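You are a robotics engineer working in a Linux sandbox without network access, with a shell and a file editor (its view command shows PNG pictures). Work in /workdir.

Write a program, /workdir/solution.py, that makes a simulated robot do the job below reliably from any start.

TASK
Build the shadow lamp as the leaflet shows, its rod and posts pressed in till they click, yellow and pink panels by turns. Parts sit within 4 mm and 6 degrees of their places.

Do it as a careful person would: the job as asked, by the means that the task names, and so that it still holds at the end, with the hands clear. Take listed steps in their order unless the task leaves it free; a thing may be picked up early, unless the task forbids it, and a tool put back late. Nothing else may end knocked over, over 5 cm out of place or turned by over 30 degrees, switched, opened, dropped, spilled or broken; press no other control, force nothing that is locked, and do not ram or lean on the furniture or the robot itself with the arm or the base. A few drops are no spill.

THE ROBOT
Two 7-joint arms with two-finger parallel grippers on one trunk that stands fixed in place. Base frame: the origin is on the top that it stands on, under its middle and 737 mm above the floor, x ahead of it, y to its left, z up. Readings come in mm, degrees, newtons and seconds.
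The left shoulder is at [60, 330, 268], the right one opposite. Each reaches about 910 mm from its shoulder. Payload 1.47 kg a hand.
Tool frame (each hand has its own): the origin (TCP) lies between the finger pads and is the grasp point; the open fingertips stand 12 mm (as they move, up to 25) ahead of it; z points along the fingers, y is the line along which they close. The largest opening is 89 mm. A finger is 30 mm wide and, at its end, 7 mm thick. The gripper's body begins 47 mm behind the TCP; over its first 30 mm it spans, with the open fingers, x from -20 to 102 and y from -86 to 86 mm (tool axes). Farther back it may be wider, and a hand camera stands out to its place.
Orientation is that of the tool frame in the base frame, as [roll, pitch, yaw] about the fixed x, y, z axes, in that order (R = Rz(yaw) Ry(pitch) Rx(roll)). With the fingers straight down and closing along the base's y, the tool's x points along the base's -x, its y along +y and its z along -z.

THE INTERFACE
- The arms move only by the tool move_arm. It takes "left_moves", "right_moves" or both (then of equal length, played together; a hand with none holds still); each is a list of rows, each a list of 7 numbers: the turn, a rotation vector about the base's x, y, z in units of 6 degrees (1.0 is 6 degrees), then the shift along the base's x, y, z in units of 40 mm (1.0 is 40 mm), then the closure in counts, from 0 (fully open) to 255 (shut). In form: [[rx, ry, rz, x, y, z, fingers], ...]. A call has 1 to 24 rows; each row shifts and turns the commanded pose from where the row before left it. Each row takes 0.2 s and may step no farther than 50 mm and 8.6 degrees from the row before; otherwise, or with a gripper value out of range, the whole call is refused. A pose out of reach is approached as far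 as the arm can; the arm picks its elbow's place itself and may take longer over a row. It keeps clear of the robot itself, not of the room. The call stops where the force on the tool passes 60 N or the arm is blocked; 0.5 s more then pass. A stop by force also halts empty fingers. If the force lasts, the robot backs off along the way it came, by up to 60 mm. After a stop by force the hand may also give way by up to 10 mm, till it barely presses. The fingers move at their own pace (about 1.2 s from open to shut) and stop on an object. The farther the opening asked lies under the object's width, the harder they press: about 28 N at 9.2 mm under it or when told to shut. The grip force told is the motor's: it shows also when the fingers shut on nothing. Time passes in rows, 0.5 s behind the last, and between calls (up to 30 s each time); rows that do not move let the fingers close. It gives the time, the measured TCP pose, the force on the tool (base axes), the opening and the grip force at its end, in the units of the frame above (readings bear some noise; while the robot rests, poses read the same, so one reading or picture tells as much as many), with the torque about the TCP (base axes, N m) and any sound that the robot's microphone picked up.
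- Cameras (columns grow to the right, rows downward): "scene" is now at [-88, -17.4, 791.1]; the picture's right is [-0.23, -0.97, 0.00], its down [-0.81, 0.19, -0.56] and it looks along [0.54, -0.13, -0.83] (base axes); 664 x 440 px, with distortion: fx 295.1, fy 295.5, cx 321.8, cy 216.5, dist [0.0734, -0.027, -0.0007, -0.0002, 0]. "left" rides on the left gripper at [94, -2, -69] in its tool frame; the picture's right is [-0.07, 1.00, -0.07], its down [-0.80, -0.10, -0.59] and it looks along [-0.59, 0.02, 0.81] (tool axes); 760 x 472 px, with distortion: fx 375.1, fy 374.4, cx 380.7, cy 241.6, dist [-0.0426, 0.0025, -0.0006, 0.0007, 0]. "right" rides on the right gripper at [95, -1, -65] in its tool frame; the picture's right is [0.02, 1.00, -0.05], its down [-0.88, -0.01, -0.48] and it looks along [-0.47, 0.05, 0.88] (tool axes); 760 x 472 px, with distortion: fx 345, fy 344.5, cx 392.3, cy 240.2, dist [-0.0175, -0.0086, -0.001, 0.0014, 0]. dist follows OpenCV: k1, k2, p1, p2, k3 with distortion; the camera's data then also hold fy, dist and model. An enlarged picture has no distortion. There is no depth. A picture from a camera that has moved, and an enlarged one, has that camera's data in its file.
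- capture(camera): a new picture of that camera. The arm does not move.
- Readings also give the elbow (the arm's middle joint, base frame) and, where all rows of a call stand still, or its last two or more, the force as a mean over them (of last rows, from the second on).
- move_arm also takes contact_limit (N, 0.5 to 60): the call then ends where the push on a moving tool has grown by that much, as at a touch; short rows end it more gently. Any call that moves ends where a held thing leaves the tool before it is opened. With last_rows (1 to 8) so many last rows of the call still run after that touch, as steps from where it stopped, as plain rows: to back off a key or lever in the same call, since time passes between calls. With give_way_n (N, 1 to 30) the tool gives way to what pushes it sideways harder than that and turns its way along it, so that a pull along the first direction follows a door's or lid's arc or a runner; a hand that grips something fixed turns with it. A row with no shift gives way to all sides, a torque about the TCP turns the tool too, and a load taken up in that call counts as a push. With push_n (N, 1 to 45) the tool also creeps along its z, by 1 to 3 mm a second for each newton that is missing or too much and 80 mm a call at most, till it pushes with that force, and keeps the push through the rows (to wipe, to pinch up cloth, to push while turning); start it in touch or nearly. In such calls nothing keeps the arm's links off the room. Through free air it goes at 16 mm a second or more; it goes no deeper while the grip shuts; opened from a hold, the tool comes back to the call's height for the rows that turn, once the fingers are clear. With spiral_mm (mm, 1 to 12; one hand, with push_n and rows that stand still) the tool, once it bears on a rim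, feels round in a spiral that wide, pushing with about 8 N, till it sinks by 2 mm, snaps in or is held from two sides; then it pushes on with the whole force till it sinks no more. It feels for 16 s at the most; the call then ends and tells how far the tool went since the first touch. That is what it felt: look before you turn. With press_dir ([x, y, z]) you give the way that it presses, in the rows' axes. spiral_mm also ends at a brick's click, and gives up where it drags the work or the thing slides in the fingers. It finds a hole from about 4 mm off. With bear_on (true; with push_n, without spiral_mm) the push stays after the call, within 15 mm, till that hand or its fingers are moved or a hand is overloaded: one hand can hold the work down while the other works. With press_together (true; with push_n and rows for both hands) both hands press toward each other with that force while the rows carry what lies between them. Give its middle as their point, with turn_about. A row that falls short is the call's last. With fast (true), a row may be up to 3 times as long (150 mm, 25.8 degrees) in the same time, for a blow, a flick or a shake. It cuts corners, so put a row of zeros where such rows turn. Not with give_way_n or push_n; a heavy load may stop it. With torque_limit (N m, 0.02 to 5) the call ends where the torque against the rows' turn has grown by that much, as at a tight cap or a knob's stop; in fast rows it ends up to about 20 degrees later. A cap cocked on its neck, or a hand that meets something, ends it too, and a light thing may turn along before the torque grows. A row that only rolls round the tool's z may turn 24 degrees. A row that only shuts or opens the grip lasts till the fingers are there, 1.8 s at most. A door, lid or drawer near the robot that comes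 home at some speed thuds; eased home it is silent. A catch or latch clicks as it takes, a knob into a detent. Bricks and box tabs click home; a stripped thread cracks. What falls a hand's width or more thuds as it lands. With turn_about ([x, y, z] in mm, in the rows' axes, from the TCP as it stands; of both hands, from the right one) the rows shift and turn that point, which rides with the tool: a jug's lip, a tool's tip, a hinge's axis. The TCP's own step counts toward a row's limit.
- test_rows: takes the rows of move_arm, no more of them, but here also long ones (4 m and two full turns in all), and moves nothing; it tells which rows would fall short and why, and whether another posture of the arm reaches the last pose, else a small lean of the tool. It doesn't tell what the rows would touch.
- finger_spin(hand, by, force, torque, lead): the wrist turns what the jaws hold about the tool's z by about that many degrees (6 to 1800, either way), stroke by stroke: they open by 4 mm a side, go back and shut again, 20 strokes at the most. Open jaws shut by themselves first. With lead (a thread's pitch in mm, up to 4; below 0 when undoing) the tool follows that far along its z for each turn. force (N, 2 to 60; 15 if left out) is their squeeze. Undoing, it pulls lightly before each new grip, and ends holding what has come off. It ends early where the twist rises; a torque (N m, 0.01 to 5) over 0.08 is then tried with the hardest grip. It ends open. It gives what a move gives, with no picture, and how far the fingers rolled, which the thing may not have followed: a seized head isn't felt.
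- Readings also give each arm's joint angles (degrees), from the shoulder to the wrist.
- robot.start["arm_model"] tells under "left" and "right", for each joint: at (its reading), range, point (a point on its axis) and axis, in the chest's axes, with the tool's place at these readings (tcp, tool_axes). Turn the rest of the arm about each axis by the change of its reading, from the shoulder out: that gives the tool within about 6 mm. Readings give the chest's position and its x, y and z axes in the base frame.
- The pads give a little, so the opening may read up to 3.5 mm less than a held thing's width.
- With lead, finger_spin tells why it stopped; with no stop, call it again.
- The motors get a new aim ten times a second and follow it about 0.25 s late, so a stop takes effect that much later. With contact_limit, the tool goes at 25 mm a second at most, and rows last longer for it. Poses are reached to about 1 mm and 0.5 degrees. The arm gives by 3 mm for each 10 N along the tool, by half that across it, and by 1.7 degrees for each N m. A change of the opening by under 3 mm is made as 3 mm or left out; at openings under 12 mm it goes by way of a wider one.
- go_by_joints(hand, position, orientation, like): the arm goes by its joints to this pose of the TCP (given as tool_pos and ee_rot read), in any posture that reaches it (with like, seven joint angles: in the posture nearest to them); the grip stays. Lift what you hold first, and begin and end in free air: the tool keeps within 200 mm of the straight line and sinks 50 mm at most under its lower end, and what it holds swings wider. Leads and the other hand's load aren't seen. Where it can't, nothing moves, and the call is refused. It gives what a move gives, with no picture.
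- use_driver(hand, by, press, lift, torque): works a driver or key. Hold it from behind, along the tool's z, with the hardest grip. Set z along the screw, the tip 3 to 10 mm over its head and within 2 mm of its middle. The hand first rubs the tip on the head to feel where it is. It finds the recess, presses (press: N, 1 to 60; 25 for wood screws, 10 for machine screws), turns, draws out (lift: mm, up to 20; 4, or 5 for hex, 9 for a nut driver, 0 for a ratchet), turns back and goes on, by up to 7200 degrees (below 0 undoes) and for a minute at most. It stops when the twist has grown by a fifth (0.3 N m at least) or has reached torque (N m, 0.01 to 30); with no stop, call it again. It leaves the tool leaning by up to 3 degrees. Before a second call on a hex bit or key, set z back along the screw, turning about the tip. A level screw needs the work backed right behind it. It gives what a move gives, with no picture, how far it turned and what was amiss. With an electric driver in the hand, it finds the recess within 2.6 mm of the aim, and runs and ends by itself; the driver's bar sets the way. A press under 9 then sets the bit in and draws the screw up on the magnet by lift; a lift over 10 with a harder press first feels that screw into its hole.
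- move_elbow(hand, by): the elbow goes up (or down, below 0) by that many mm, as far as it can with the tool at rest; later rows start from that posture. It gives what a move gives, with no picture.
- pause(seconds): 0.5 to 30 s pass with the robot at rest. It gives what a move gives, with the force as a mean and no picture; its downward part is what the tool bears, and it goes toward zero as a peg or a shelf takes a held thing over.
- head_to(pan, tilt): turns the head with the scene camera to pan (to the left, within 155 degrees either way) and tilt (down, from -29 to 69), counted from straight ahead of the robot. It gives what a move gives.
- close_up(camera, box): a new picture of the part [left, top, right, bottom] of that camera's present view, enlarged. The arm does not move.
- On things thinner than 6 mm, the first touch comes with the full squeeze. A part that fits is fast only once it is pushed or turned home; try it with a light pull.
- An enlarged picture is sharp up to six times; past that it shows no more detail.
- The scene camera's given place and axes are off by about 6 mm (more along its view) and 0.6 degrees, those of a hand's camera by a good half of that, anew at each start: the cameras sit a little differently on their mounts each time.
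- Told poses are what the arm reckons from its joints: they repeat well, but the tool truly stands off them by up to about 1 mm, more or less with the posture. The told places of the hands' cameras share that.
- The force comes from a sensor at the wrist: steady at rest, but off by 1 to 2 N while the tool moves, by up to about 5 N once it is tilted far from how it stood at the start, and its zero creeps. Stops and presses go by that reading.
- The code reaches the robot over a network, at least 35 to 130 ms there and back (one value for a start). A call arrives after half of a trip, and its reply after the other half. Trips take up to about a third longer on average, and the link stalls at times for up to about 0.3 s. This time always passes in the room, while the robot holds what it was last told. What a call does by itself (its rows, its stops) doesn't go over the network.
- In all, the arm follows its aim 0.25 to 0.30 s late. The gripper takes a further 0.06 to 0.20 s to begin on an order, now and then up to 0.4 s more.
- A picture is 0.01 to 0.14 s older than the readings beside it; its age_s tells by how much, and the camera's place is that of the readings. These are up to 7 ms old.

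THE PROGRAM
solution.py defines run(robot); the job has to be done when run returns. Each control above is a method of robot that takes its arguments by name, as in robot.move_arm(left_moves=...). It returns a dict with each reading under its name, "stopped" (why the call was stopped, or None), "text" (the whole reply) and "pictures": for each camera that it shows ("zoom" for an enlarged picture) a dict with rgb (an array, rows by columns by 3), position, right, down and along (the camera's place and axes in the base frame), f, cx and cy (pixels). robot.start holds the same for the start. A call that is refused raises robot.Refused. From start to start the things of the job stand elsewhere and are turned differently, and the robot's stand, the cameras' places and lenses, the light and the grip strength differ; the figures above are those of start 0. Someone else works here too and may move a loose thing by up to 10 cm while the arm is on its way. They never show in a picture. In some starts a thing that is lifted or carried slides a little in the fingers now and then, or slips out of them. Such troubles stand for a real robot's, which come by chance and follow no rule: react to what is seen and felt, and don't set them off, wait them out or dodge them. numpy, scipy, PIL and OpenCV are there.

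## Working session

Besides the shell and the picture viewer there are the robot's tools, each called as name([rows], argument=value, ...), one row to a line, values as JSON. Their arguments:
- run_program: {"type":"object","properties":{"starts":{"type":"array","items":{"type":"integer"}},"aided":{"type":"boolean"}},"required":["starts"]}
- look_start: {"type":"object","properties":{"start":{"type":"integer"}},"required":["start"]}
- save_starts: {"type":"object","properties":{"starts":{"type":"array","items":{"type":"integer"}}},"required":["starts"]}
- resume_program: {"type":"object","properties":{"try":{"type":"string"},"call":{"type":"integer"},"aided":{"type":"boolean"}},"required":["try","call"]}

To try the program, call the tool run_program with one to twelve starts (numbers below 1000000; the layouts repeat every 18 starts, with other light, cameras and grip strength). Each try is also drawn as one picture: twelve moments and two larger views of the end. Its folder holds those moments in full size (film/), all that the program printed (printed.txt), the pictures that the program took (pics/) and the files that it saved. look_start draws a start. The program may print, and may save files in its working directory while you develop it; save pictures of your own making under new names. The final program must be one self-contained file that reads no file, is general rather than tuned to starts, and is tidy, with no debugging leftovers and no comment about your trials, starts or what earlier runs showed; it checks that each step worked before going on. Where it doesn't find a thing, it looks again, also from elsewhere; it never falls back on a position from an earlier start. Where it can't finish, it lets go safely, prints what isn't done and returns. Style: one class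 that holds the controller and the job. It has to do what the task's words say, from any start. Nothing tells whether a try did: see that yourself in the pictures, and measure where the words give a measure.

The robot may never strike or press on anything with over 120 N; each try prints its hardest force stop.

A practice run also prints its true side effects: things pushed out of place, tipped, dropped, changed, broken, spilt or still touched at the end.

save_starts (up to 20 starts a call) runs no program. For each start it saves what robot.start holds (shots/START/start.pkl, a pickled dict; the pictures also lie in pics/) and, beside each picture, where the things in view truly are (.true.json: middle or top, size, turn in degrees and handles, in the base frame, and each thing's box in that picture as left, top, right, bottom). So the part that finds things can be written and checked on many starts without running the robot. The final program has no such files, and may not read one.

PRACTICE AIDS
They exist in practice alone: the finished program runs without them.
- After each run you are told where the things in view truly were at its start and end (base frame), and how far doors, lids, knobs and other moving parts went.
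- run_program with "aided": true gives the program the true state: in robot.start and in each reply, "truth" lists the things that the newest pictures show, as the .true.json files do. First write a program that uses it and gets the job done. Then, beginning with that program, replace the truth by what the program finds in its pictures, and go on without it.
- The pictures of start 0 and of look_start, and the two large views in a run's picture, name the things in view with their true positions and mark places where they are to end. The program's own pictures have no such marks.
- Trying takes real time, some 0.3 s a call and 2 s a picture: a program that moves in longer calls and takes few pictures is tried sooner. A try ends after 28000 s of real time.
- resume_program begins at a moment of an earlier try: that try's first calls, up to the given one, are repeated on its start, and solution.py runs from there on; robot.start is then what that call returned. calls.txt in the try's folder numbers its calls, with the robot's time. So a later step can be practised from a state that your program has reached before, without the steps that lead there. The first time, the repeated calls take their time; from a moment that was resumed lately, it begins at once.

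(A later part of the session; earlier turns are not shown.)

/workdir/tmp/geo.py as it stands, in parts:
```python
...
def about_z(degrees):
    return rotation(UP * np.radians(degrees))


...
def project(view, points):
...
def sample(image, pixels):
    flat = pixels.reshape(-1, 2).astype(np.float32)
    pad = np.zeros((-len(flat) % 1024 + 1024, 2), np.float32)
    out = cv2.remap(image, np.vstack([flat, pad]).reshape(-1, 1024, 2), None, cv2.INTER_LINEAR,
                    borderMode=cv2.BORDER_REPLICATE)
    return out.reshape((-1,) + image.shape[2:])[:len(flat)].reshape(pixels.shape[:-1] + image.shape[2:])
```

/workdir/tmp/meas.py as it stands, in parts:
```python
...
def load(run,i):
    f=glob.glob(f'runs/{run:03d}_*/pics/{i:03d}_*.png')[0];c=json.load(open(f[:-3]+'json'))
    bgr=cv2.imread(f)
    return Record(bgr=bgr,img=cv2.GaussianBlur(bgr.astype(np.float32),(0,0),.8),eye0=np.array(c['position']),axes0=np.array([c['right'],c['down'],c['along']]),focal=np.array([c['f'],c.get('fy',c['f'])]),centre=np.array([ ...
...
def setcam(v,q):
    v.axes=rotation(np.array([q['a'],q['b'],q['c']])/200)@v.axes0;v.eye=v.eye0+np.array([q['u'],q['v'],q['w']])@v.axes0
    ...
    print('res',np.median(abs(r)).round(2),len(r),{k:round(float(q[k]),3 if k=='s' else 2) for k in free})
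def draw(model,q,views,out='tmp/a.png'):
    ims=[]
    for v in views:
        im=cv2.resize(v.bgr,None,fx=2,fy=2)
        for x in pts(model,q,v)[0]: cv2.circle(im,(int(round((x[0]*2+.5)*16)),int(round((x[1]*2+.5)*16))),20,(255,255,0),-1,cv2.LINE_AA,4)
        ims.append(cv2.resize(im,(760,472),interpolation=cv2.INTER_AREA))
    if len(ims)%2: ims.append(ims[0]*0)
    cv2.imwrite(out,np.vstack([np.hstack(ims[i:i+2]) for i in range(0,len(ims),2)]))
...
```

View /workdir/start0/pics/000_scene.png

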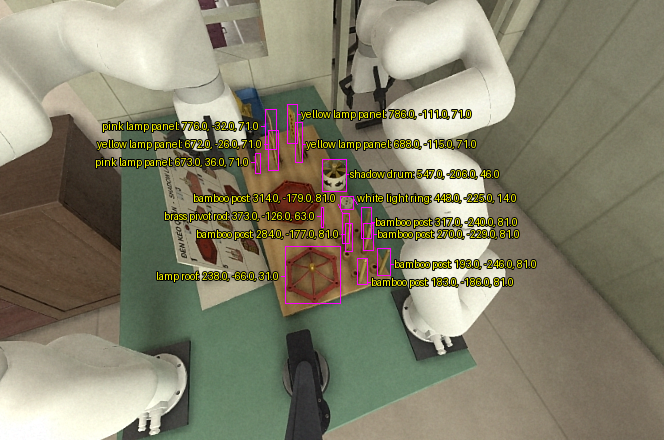

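```bash
cd /workdir && cat > tmp/sheet.py <<'EOF'
import cv2,glob,numpy as np,sys,os
# sheet.py run[_start] cols width ids...
a=sys.argv[1].split('_')
run=glob.glob(f'runs/{int(a[0]):03d}_start'+(a[1] if len(a)>1 else '*'))[0];cols=int(sys.argv[2]);W=int(sys.argv[3]);H=W*472//760
allf=sorted(glob.glob(run+'/pics/*.png'),key=lambda f:int(os.path.basename(f).split('_')[0]))
fs=[];out='tmp/a.png'
for a in sys.argv[4:]:
    if a.startswith('tmp/'): out=a;continue
    if not a[0].isdigit(): fs+=sorted(glob.glob(run+'/'+a));continue
    lo,hi=(a.split('-')*2)[:2] if '-' in a else (a,a)
    fs+=[f for f in allf if int(lo)<=int(os.path.basename(f).split('_')[0])<=int(hi)]
ims=[]
for f in fs:
    i=cv2.imread(f);k=min(W/i.shape[1],H/i.shape[0]);i=cv2.resize(i,None,fx=k,fy=k,interpolation=cv2.INTER_AREA)
    o=np.zeros((H,W,3),np.uint8);o[:i.shape[0],:i.shape[1]]=i[:H,:W]
    cv2.putText(o,os.path.basename(f)[:-4],(5,18),0,.6,(255,255,0),2);ims.append(o)
while len(ims)%cols: ims.append(np.zeros((H,W,3),np.uint8))
cv2.imwrite(out,np.vstack([np.hstack(ims[i:i+cols]) for i in range(0,len(ims),cols)]))
print(len(fs))
EOF
python tmp/sheet.py 9_3 3 620 18-36 51-60
```

```text
12
```

View /workdir/tmp/a.png

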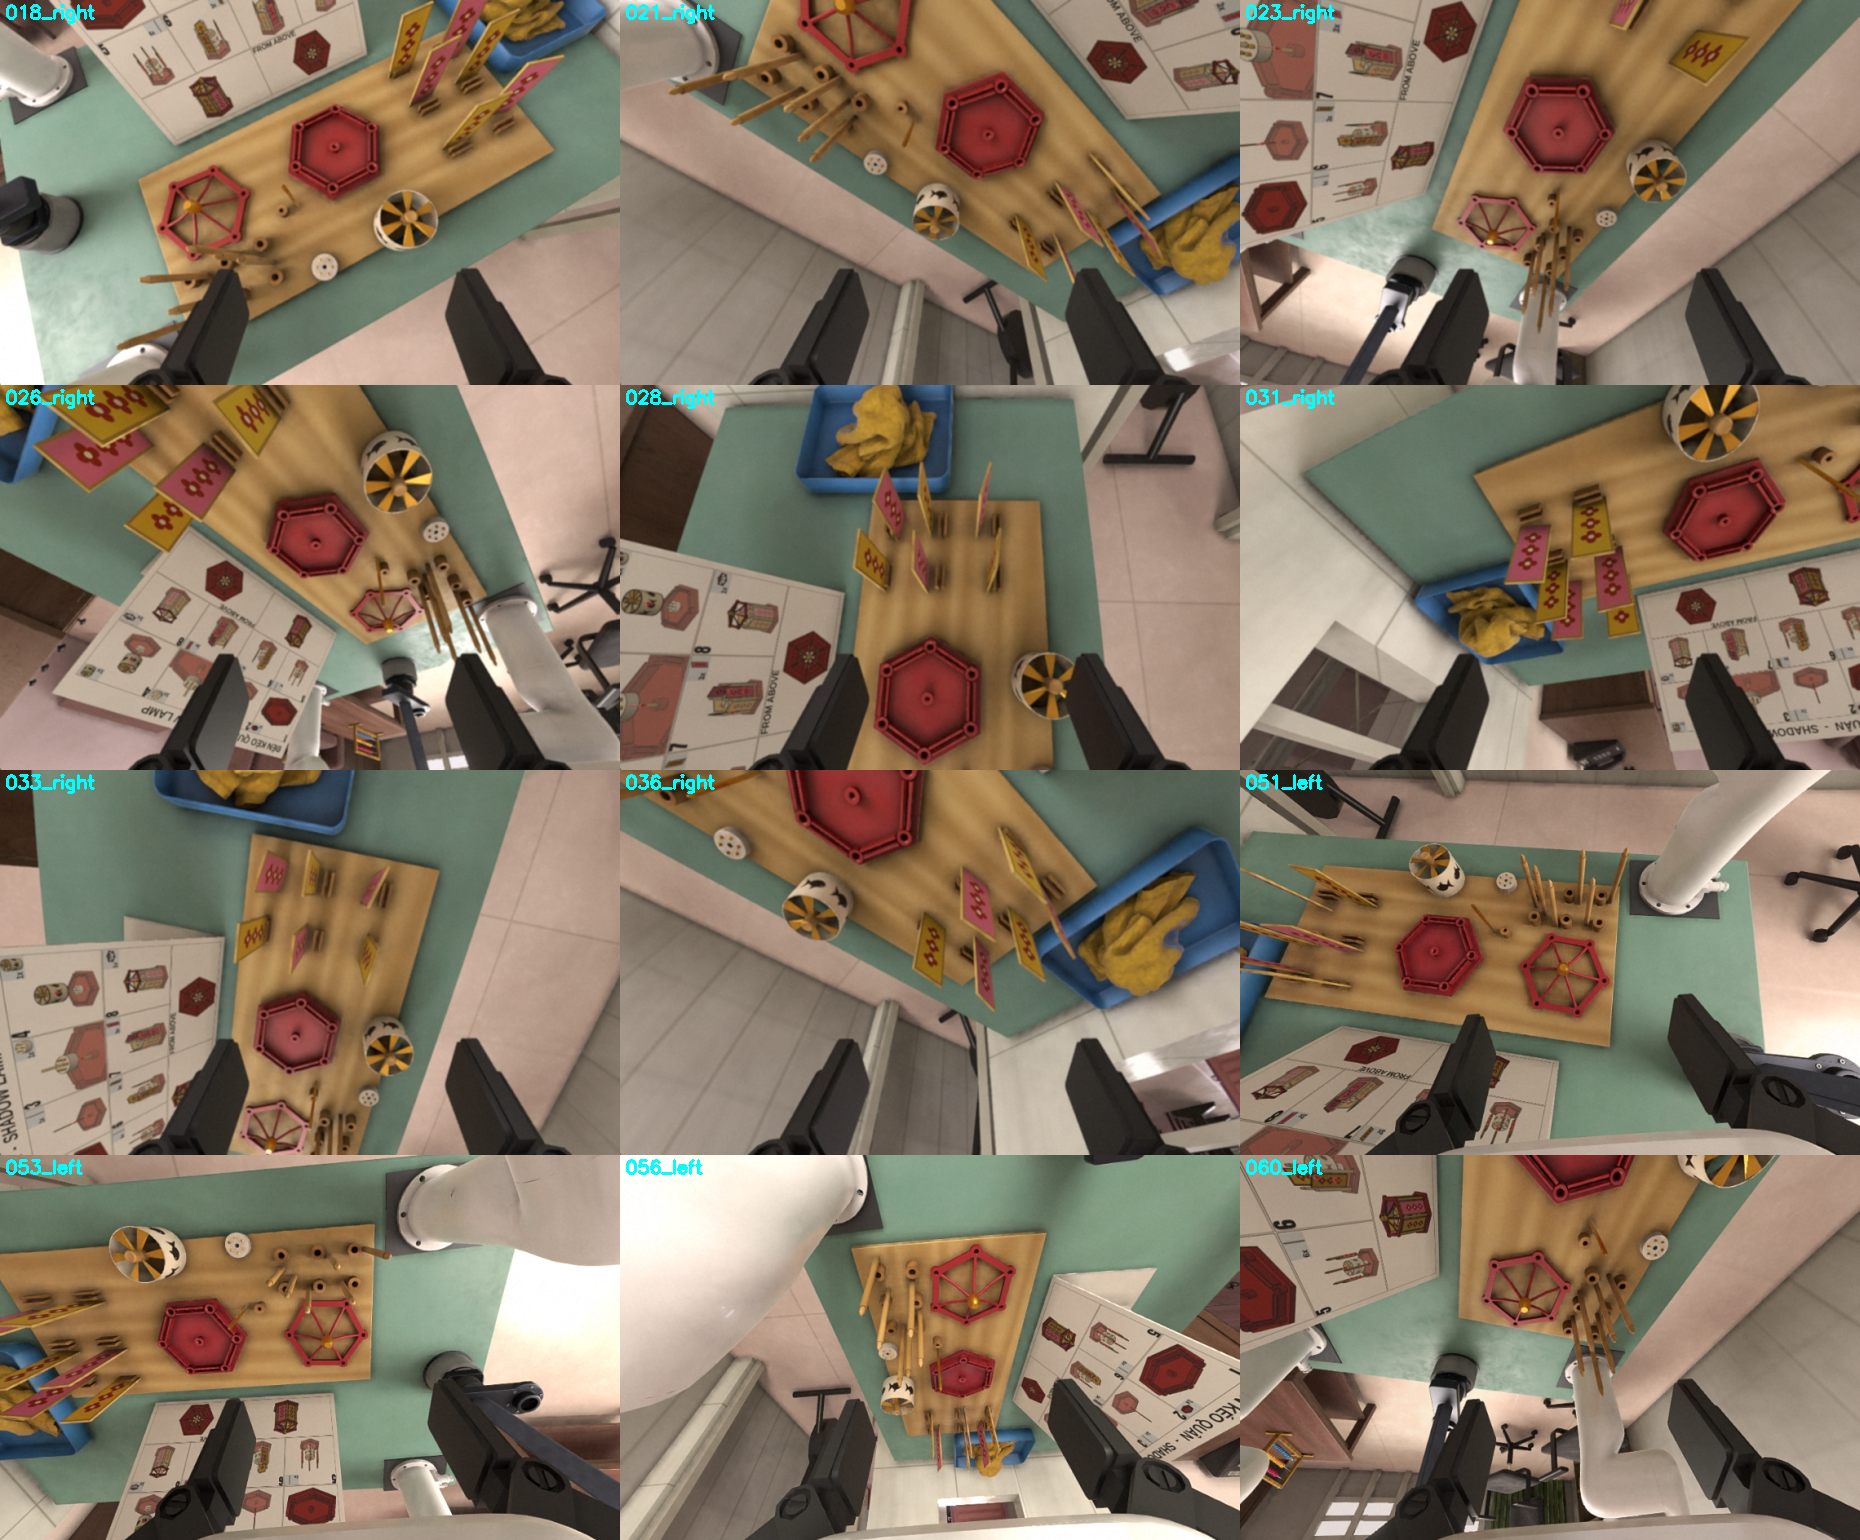

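```bash
cd /workdir && ls runs/007_start0/pics/*.png | xargs -n1 basename | tr '\n' ' '; python - <<'EOF'
import pickle
s=pickle.load(open('shots/0/start.pkl','rb'))
print(s.keys());print(s['arm_model']['right'])
EOF
python tmp/sheet.py 7 4 470 1-400
```

```text
064_scene.png 065_left.png 066_right.png 076_right.png 081_right.png 087_scene.png 093_right.png 100_right.png 102_scene.png 105_scene.png 115_right.png 121_zoom.png 135_scene.png 141_right.png 144_right.png 149_zoom.png 157_scene.png dict_keys(['stopped', 'text', 'time_s', 'left_tool_pos', 'left_ee_rot', 'left_force', 'left_wrist_torque', 'left_grip_width', 'left_grasp_force', 'left_joint angles', 'left_elbow', 'right_tool_pos', 'right_ee_rot', 'right_force', 'right_wrist_torque', 'right_grip_width', 'right_grasp_force', 'right_joint angles', 'right_elbow', 'chest position', 'chest axes', 'head pan, tilt', 'pictures', 'arm_model'])
{'at': [30.05, 33.15, -41.35, 81.67, 22.13, 73.41, 167.01], 'range': [[-175.0, 175.0], [-116.0, 118.0], [-175.0, 175.0], [-3.0, 181.0], [-175.0, 175.0], [-95.0, 178.0], [-175.0, 175.0]], 'point': [[60.0, -330.0, 0.0], [60.0, -330.0, 0.0], [198.7, -249.8, 245.3], [244.6, -263.3, 223.8], [591.1, -313.0, 195.0], [591.1, -313.0, 195.0], [665.2, -330.0, 98.1]], 'axis': [[0.0, 0.0, 1.0], [-0.5008, 0.8656, 0.0], [0.4733, 0.2738, 0.8372], [0.1029, 0.9267, -0.3613], [0.9342, -0.2148, -0.2848], [0.224, 0.9746, -0.0002], [0.0006, -0.0004, -1.0]], 'slides': [False, False, False, False, False, False, False], 'tcp': [665.3, -330.1, -51.7], 'tool_axes': [[-1.0, -0.0008, -0.0006], [-0.0008, 1.0, -0.0004], [0.0006, -0.0004, -1.0]]}
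17
```

View /workdir/tmp/a.png

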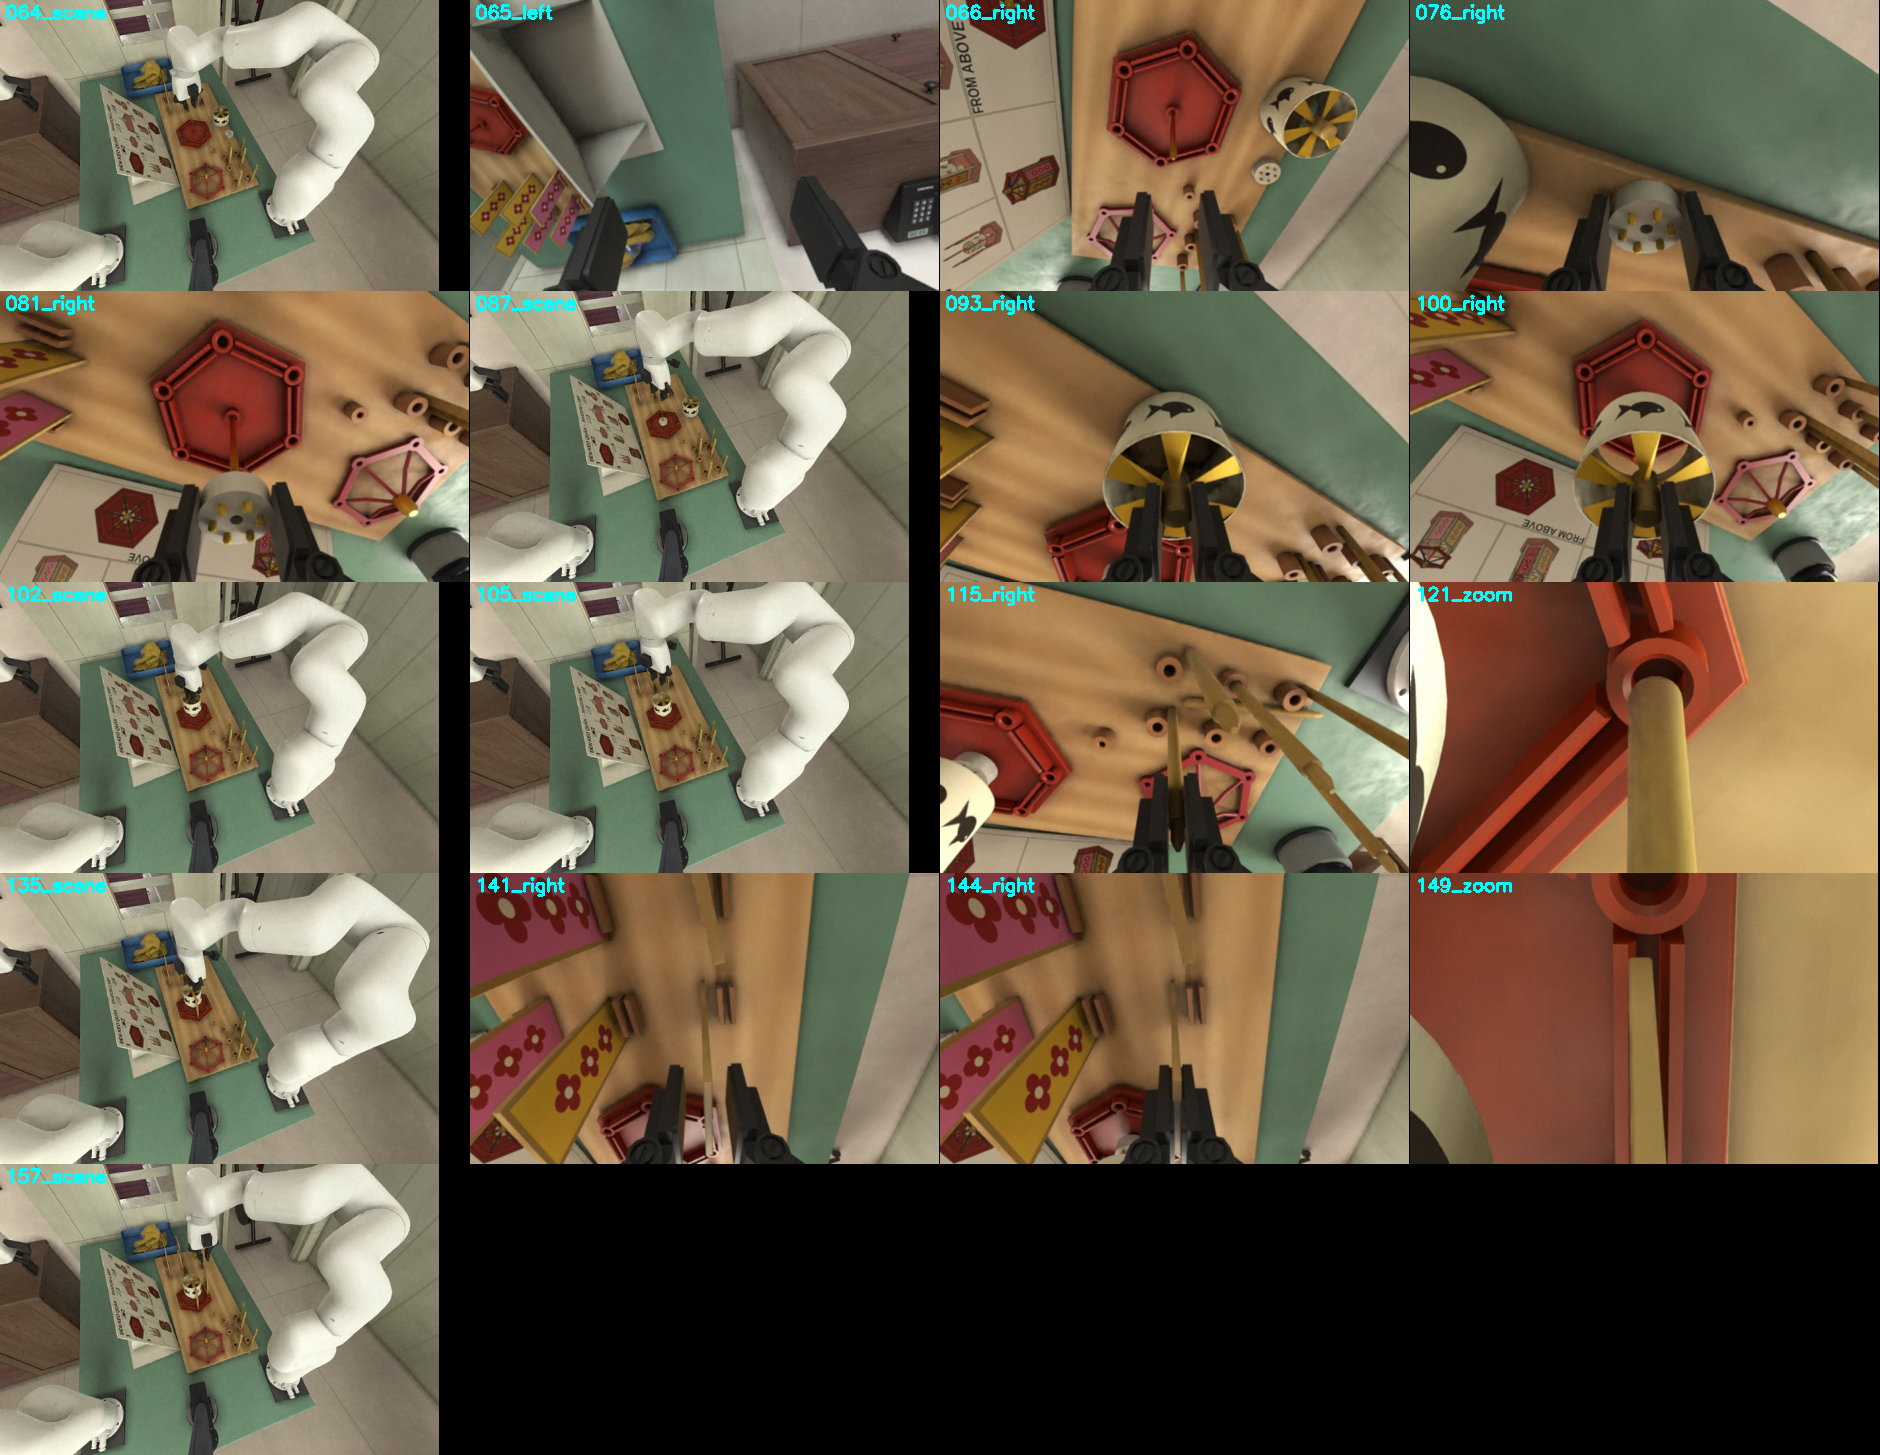

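```bash
cd /workdir && python - <<'EOF'
import pickle
print({k:round(float(v),2) for k,v in pickle.load(open('tmp/q1.pkl','rb')).items()})
EOF
cat tmp/meas3.py | head -60; python tmp/sheet.py 4 5 380 1-60
```

```text
{'a': 0.66, 'b': 0.28, 'c': -0.84, 'u': -1.06, 'v': 5.16, 'w': 3.92, 'x': 492.83, 'y': -55.61, 'z': 3.39, 'yaw': 6.68, 's': 0.98, 'R': 75.0, 'Rp': 92.64, 'hp': 9.42, 'rb': 8.66, 'hb': 23.25, 'rbc': 4.46, 'rbi': 2.96, 'db': 1.49, 'hs': 23.23, 'rs': 9.45, 'rc': 6.4, 'ri': 4.88, 'ds': 1.5, 'ap': 64.93, 'wo': 6.04, 'hr': 25.09, 'wi': 2.03, 'hi': 23.03}
from meas import *
import pickle
q0=pickle.load(open('tmp/q1.pkl','rb'));C={k:q0[k] for k in CAM};C.update(s=.9832,z=3.3,yaw=0)
def lathe(c,prof,rims,n=8):
    E=[circle(c+UP*prof[i][1],prof[i][0],32) for i in rims];S=[];R=[]
    for (r0,z0),(r1,z1) in zip(prof,prof[1:]):
        if z1>z0+.05: S.append(cone(c,r0,z0,r1,z1));R.append((c,r0,z0,r1,z1,n))
    return E,S,R
def mk(*L,extra=[]):
    return Record(edges=np.vstack(sum([l[0] for l in L],[])+extra),solids=np.array(sum([l[1] for l in L],[])),rounds=sum([l[2] for l in L],[]))
def ring(q):
    return mk(lathe(O,[(q['r'],0),(q['r'],q['h'])],[0,1]),*[lathe(polar(q['Rl'],60*k),[(q['rl'],q['h']),(q['rl'],q['hl']),(q['rt'],21.15)],[2],4) for k in range(6)],extra=[circle(UP*q['h'],q['ri'])])
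def drum(q):
    a=lathe(O,[(q['r'],0),(q['r'],q['h'])],[0,1],20)
    return mk(a,lathe(O,[(q['rh'],q['h']),(q['rh'],q['hc']),(q['rt'],85.4)],[1,2]),extra=[circle(UP*q['h'],q['ri'],40)])
def post(q):
    return mk(lathe(O,[(q['r0'],0),(q['r'],q['h0']),(q['r'],q['h']),(q['rp'],q['h']),(q['rp'],q['hp']),(q['rt'],157.5)],[0,2,5],12))
def rod(q):
    return mk(lathe(O,[(q['r'],25),(q['r'],q['h']),(q['rt'],120.1)],[2],20))
def holder(q):
    return mk(lathe(O,[(q['r'],0),(q['r'],q['h'])],[0,1]),extra=[circle(UP*q['h'],q['ri'])])
def roof(q):
    L=[lathe(O,[(q['r0'],q['h0']),(q['rk'],q['h1']),(q['rk'],q['h2']),(q['rt'],55.8)],[0,2,3])];ex=[]
    for k in range(6):
        c=polar(75,60*k);L.append(lathe(c,[(q['r'],0),(q['r'],q['h'])],[0,1],3));ex.append(circle(c+UP*q['h'],q['ri']))
        M=about_z(60*k+30);L.append(([seg(M@[64.95+sd*q['w'+'b'],-27,z],M@[64.95+sd*q['wb'],27,z],14) for sd in (-1,1) for z in (q['hb'],q['h'])],[box(M@[64.95,0,q['h']/2],[q['wb'],35,q['h']/2],60*k+30)],[]))
    return mk(*L,extra=ex)
out=[]
def go(model,q,ids,pose,r1=[8,6,4,3],r2=[5,4,3,3,2,2,2],show=2):
    dims=[k for k in q if k not in ('x','y','yaw','z')];q={**C,**q};V=[load(4,i) for i in ids]
    fit(model,q,pose,V,r1);fit(model,q,pose+dims,V,r2,prior=1);draw(model,q,V[:show]);out.append(cv2.imread('tmp/a.png'))
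go(ring,dict(x=448.5,y=-225.1,yaw=36,r=20,h=15,Rl=12,rl=2.3,hl=19,rt=1,ri=3.6),[12,41,21],['x','y','z','yaw'])
go(drum,dict(x=547.3,y=-206.8,r=41.6,h=68,ri=40.4,rh=8,hc=83,rt=6),[13,42,22],['x','y','z'])
go(post,dict(x=314,y=-179,r0=3.8,h0=1.5,r=4.8,h=144,rp=3,hp=152,rt=1.1),[29,30,27,14,28],['x','y','z'],[14,10,8,6,4,3])
go(rod,dict(x=373,y=-126,r=2.9,h=114,rt=.8),[15,14,16,27],['x','y','z'])
go(roof,dict(x=239,y=-66.4,yaw=52,r=10,h=8,hb=0,ri=4,wb=5.5,r0=9,h0=28,h1=34,rk=10,h2=49,rt=5.5),[29,34,44,27],['x','y','z','yaw'])
go(holder,dict(x=373,y=-126,r=10,h=24,ri=5),[16,14],['x','y'])
cv2.imwrite('tmp/a.png',np.vstack([out[0],out[2],np.hstack([out[1][:,760:],out[4][:,:760]])]))
25
```

View /workdir/tmp/a.png

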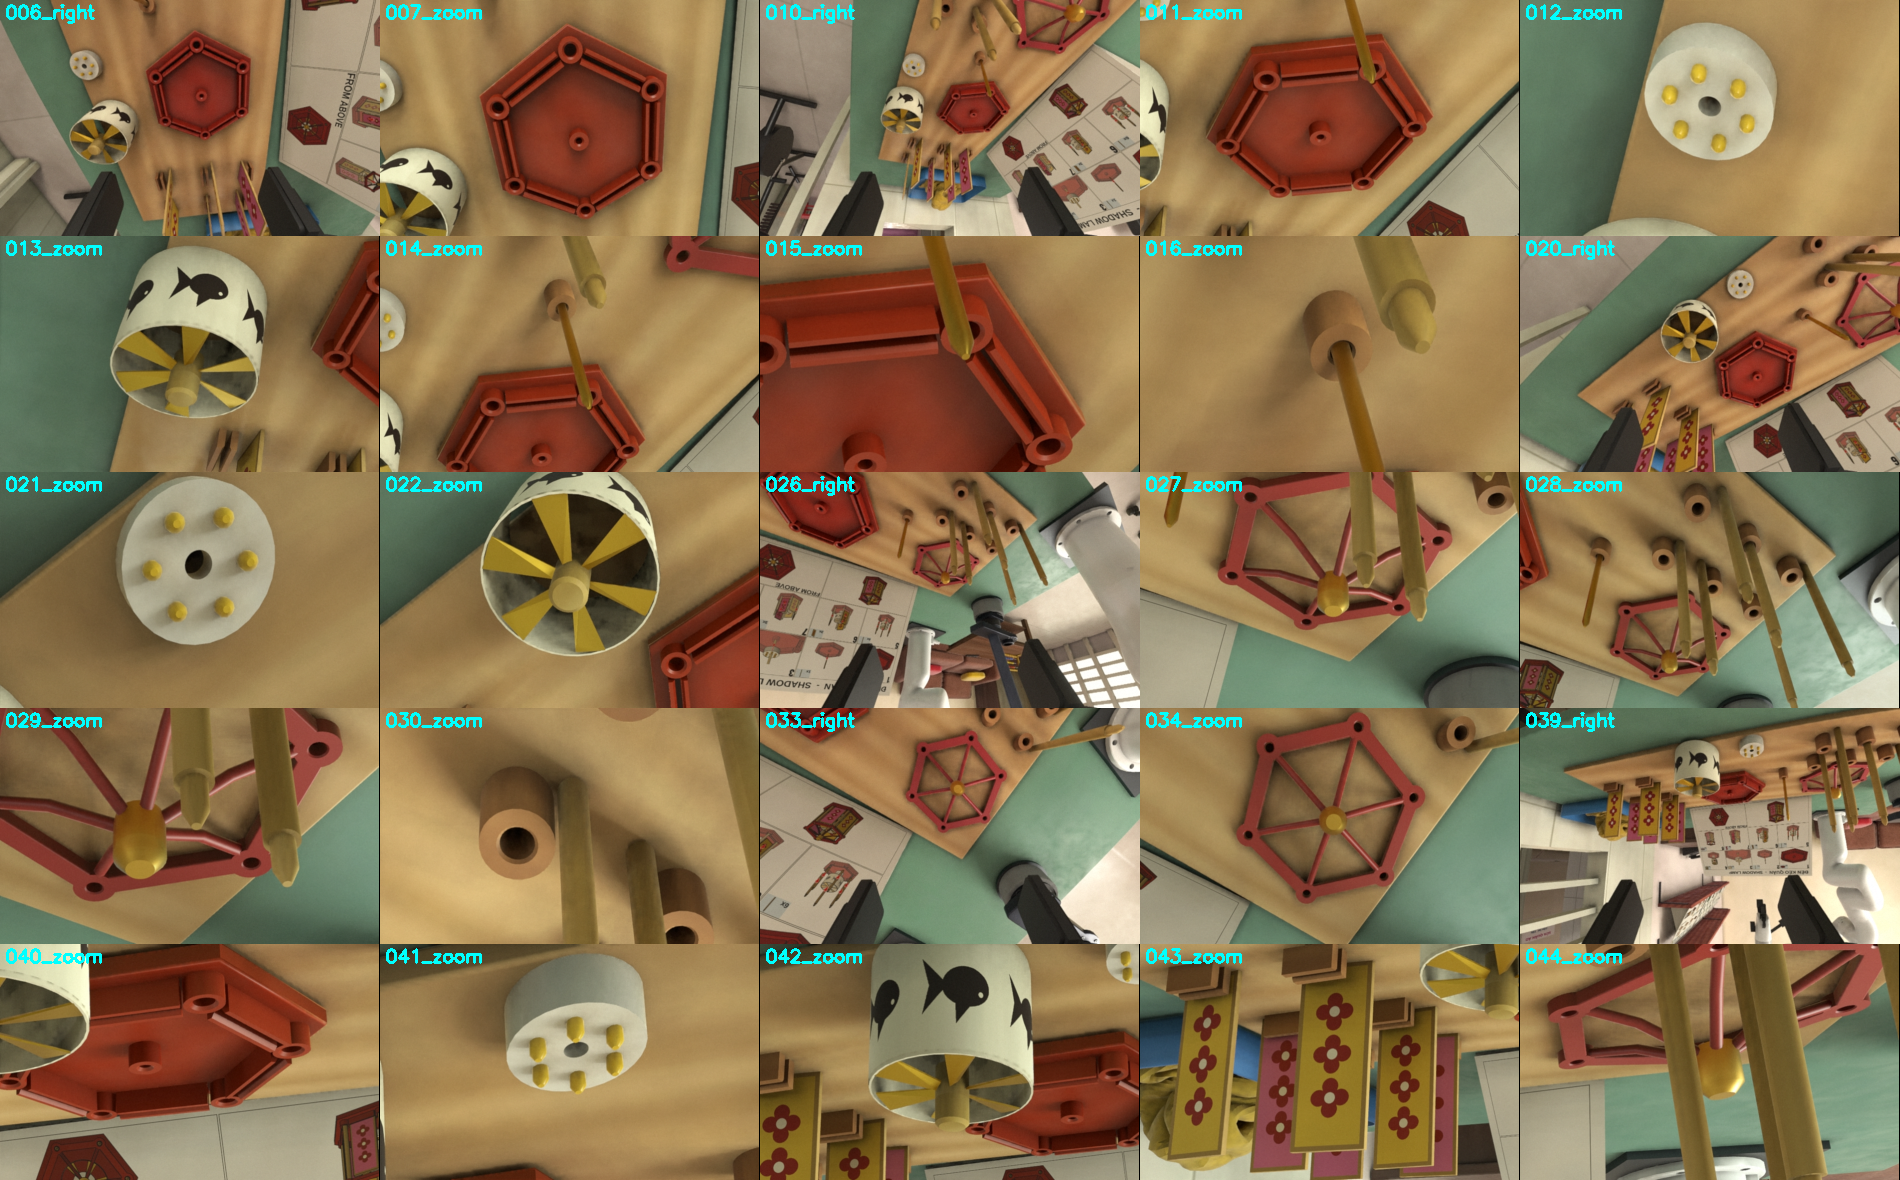

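```bash
cd /workdir && cat > tmp/meas4.py <<'EOF'
from meas import *
import pickle
q0=pickle.load(open('tmp/q1.pkl','rb'));v=load(4,43);setcam(v,q0)
t=[x for x in json.load(open('shots/0/pics/000_scene.true.json'))['things'] if abs(x['centre'][0]-688)<2][0];print(t)
X,Z=np.meshgrid(np.arange(-40,40,1/6),np.arange(145,-8,-1/6));s=.9832
P=np.stack([X,X*0-2,Z],-1).reshape(-1,3)*s@about_z(t['yaw']%180).T+[688,-115,3.5]
im=sample(v.bgr,project(v,P).reshape(X.shape+(2,))).copy()
for z in range(0,141,10): cv2.line(im,(0,(145-z)*6),(480,(145-z)*6),(255,255,0),1);cv2.putText(im,str(z),(0,(145-z)*6-2),0,.4,(255,255,255))
for x in range(-30,31,10): cv2.line(im,((x+40)*6,0),((x+40)*6,1000),(255,255,0),1)
cv2.imwrite('tmp/a.png',im)
EOF
python tmp/meas4.py
```

```text
{'name': 'yellow lamp panel', 'centre': [688.0, -115.0, 71.0], 'size': [53.0, 4.0, 134.0], 'yaw': 1.0, 'tilt': 0, 'foot_top_z': [4.0, 138.0], 'box': [295, 122, 302, 162]}
```

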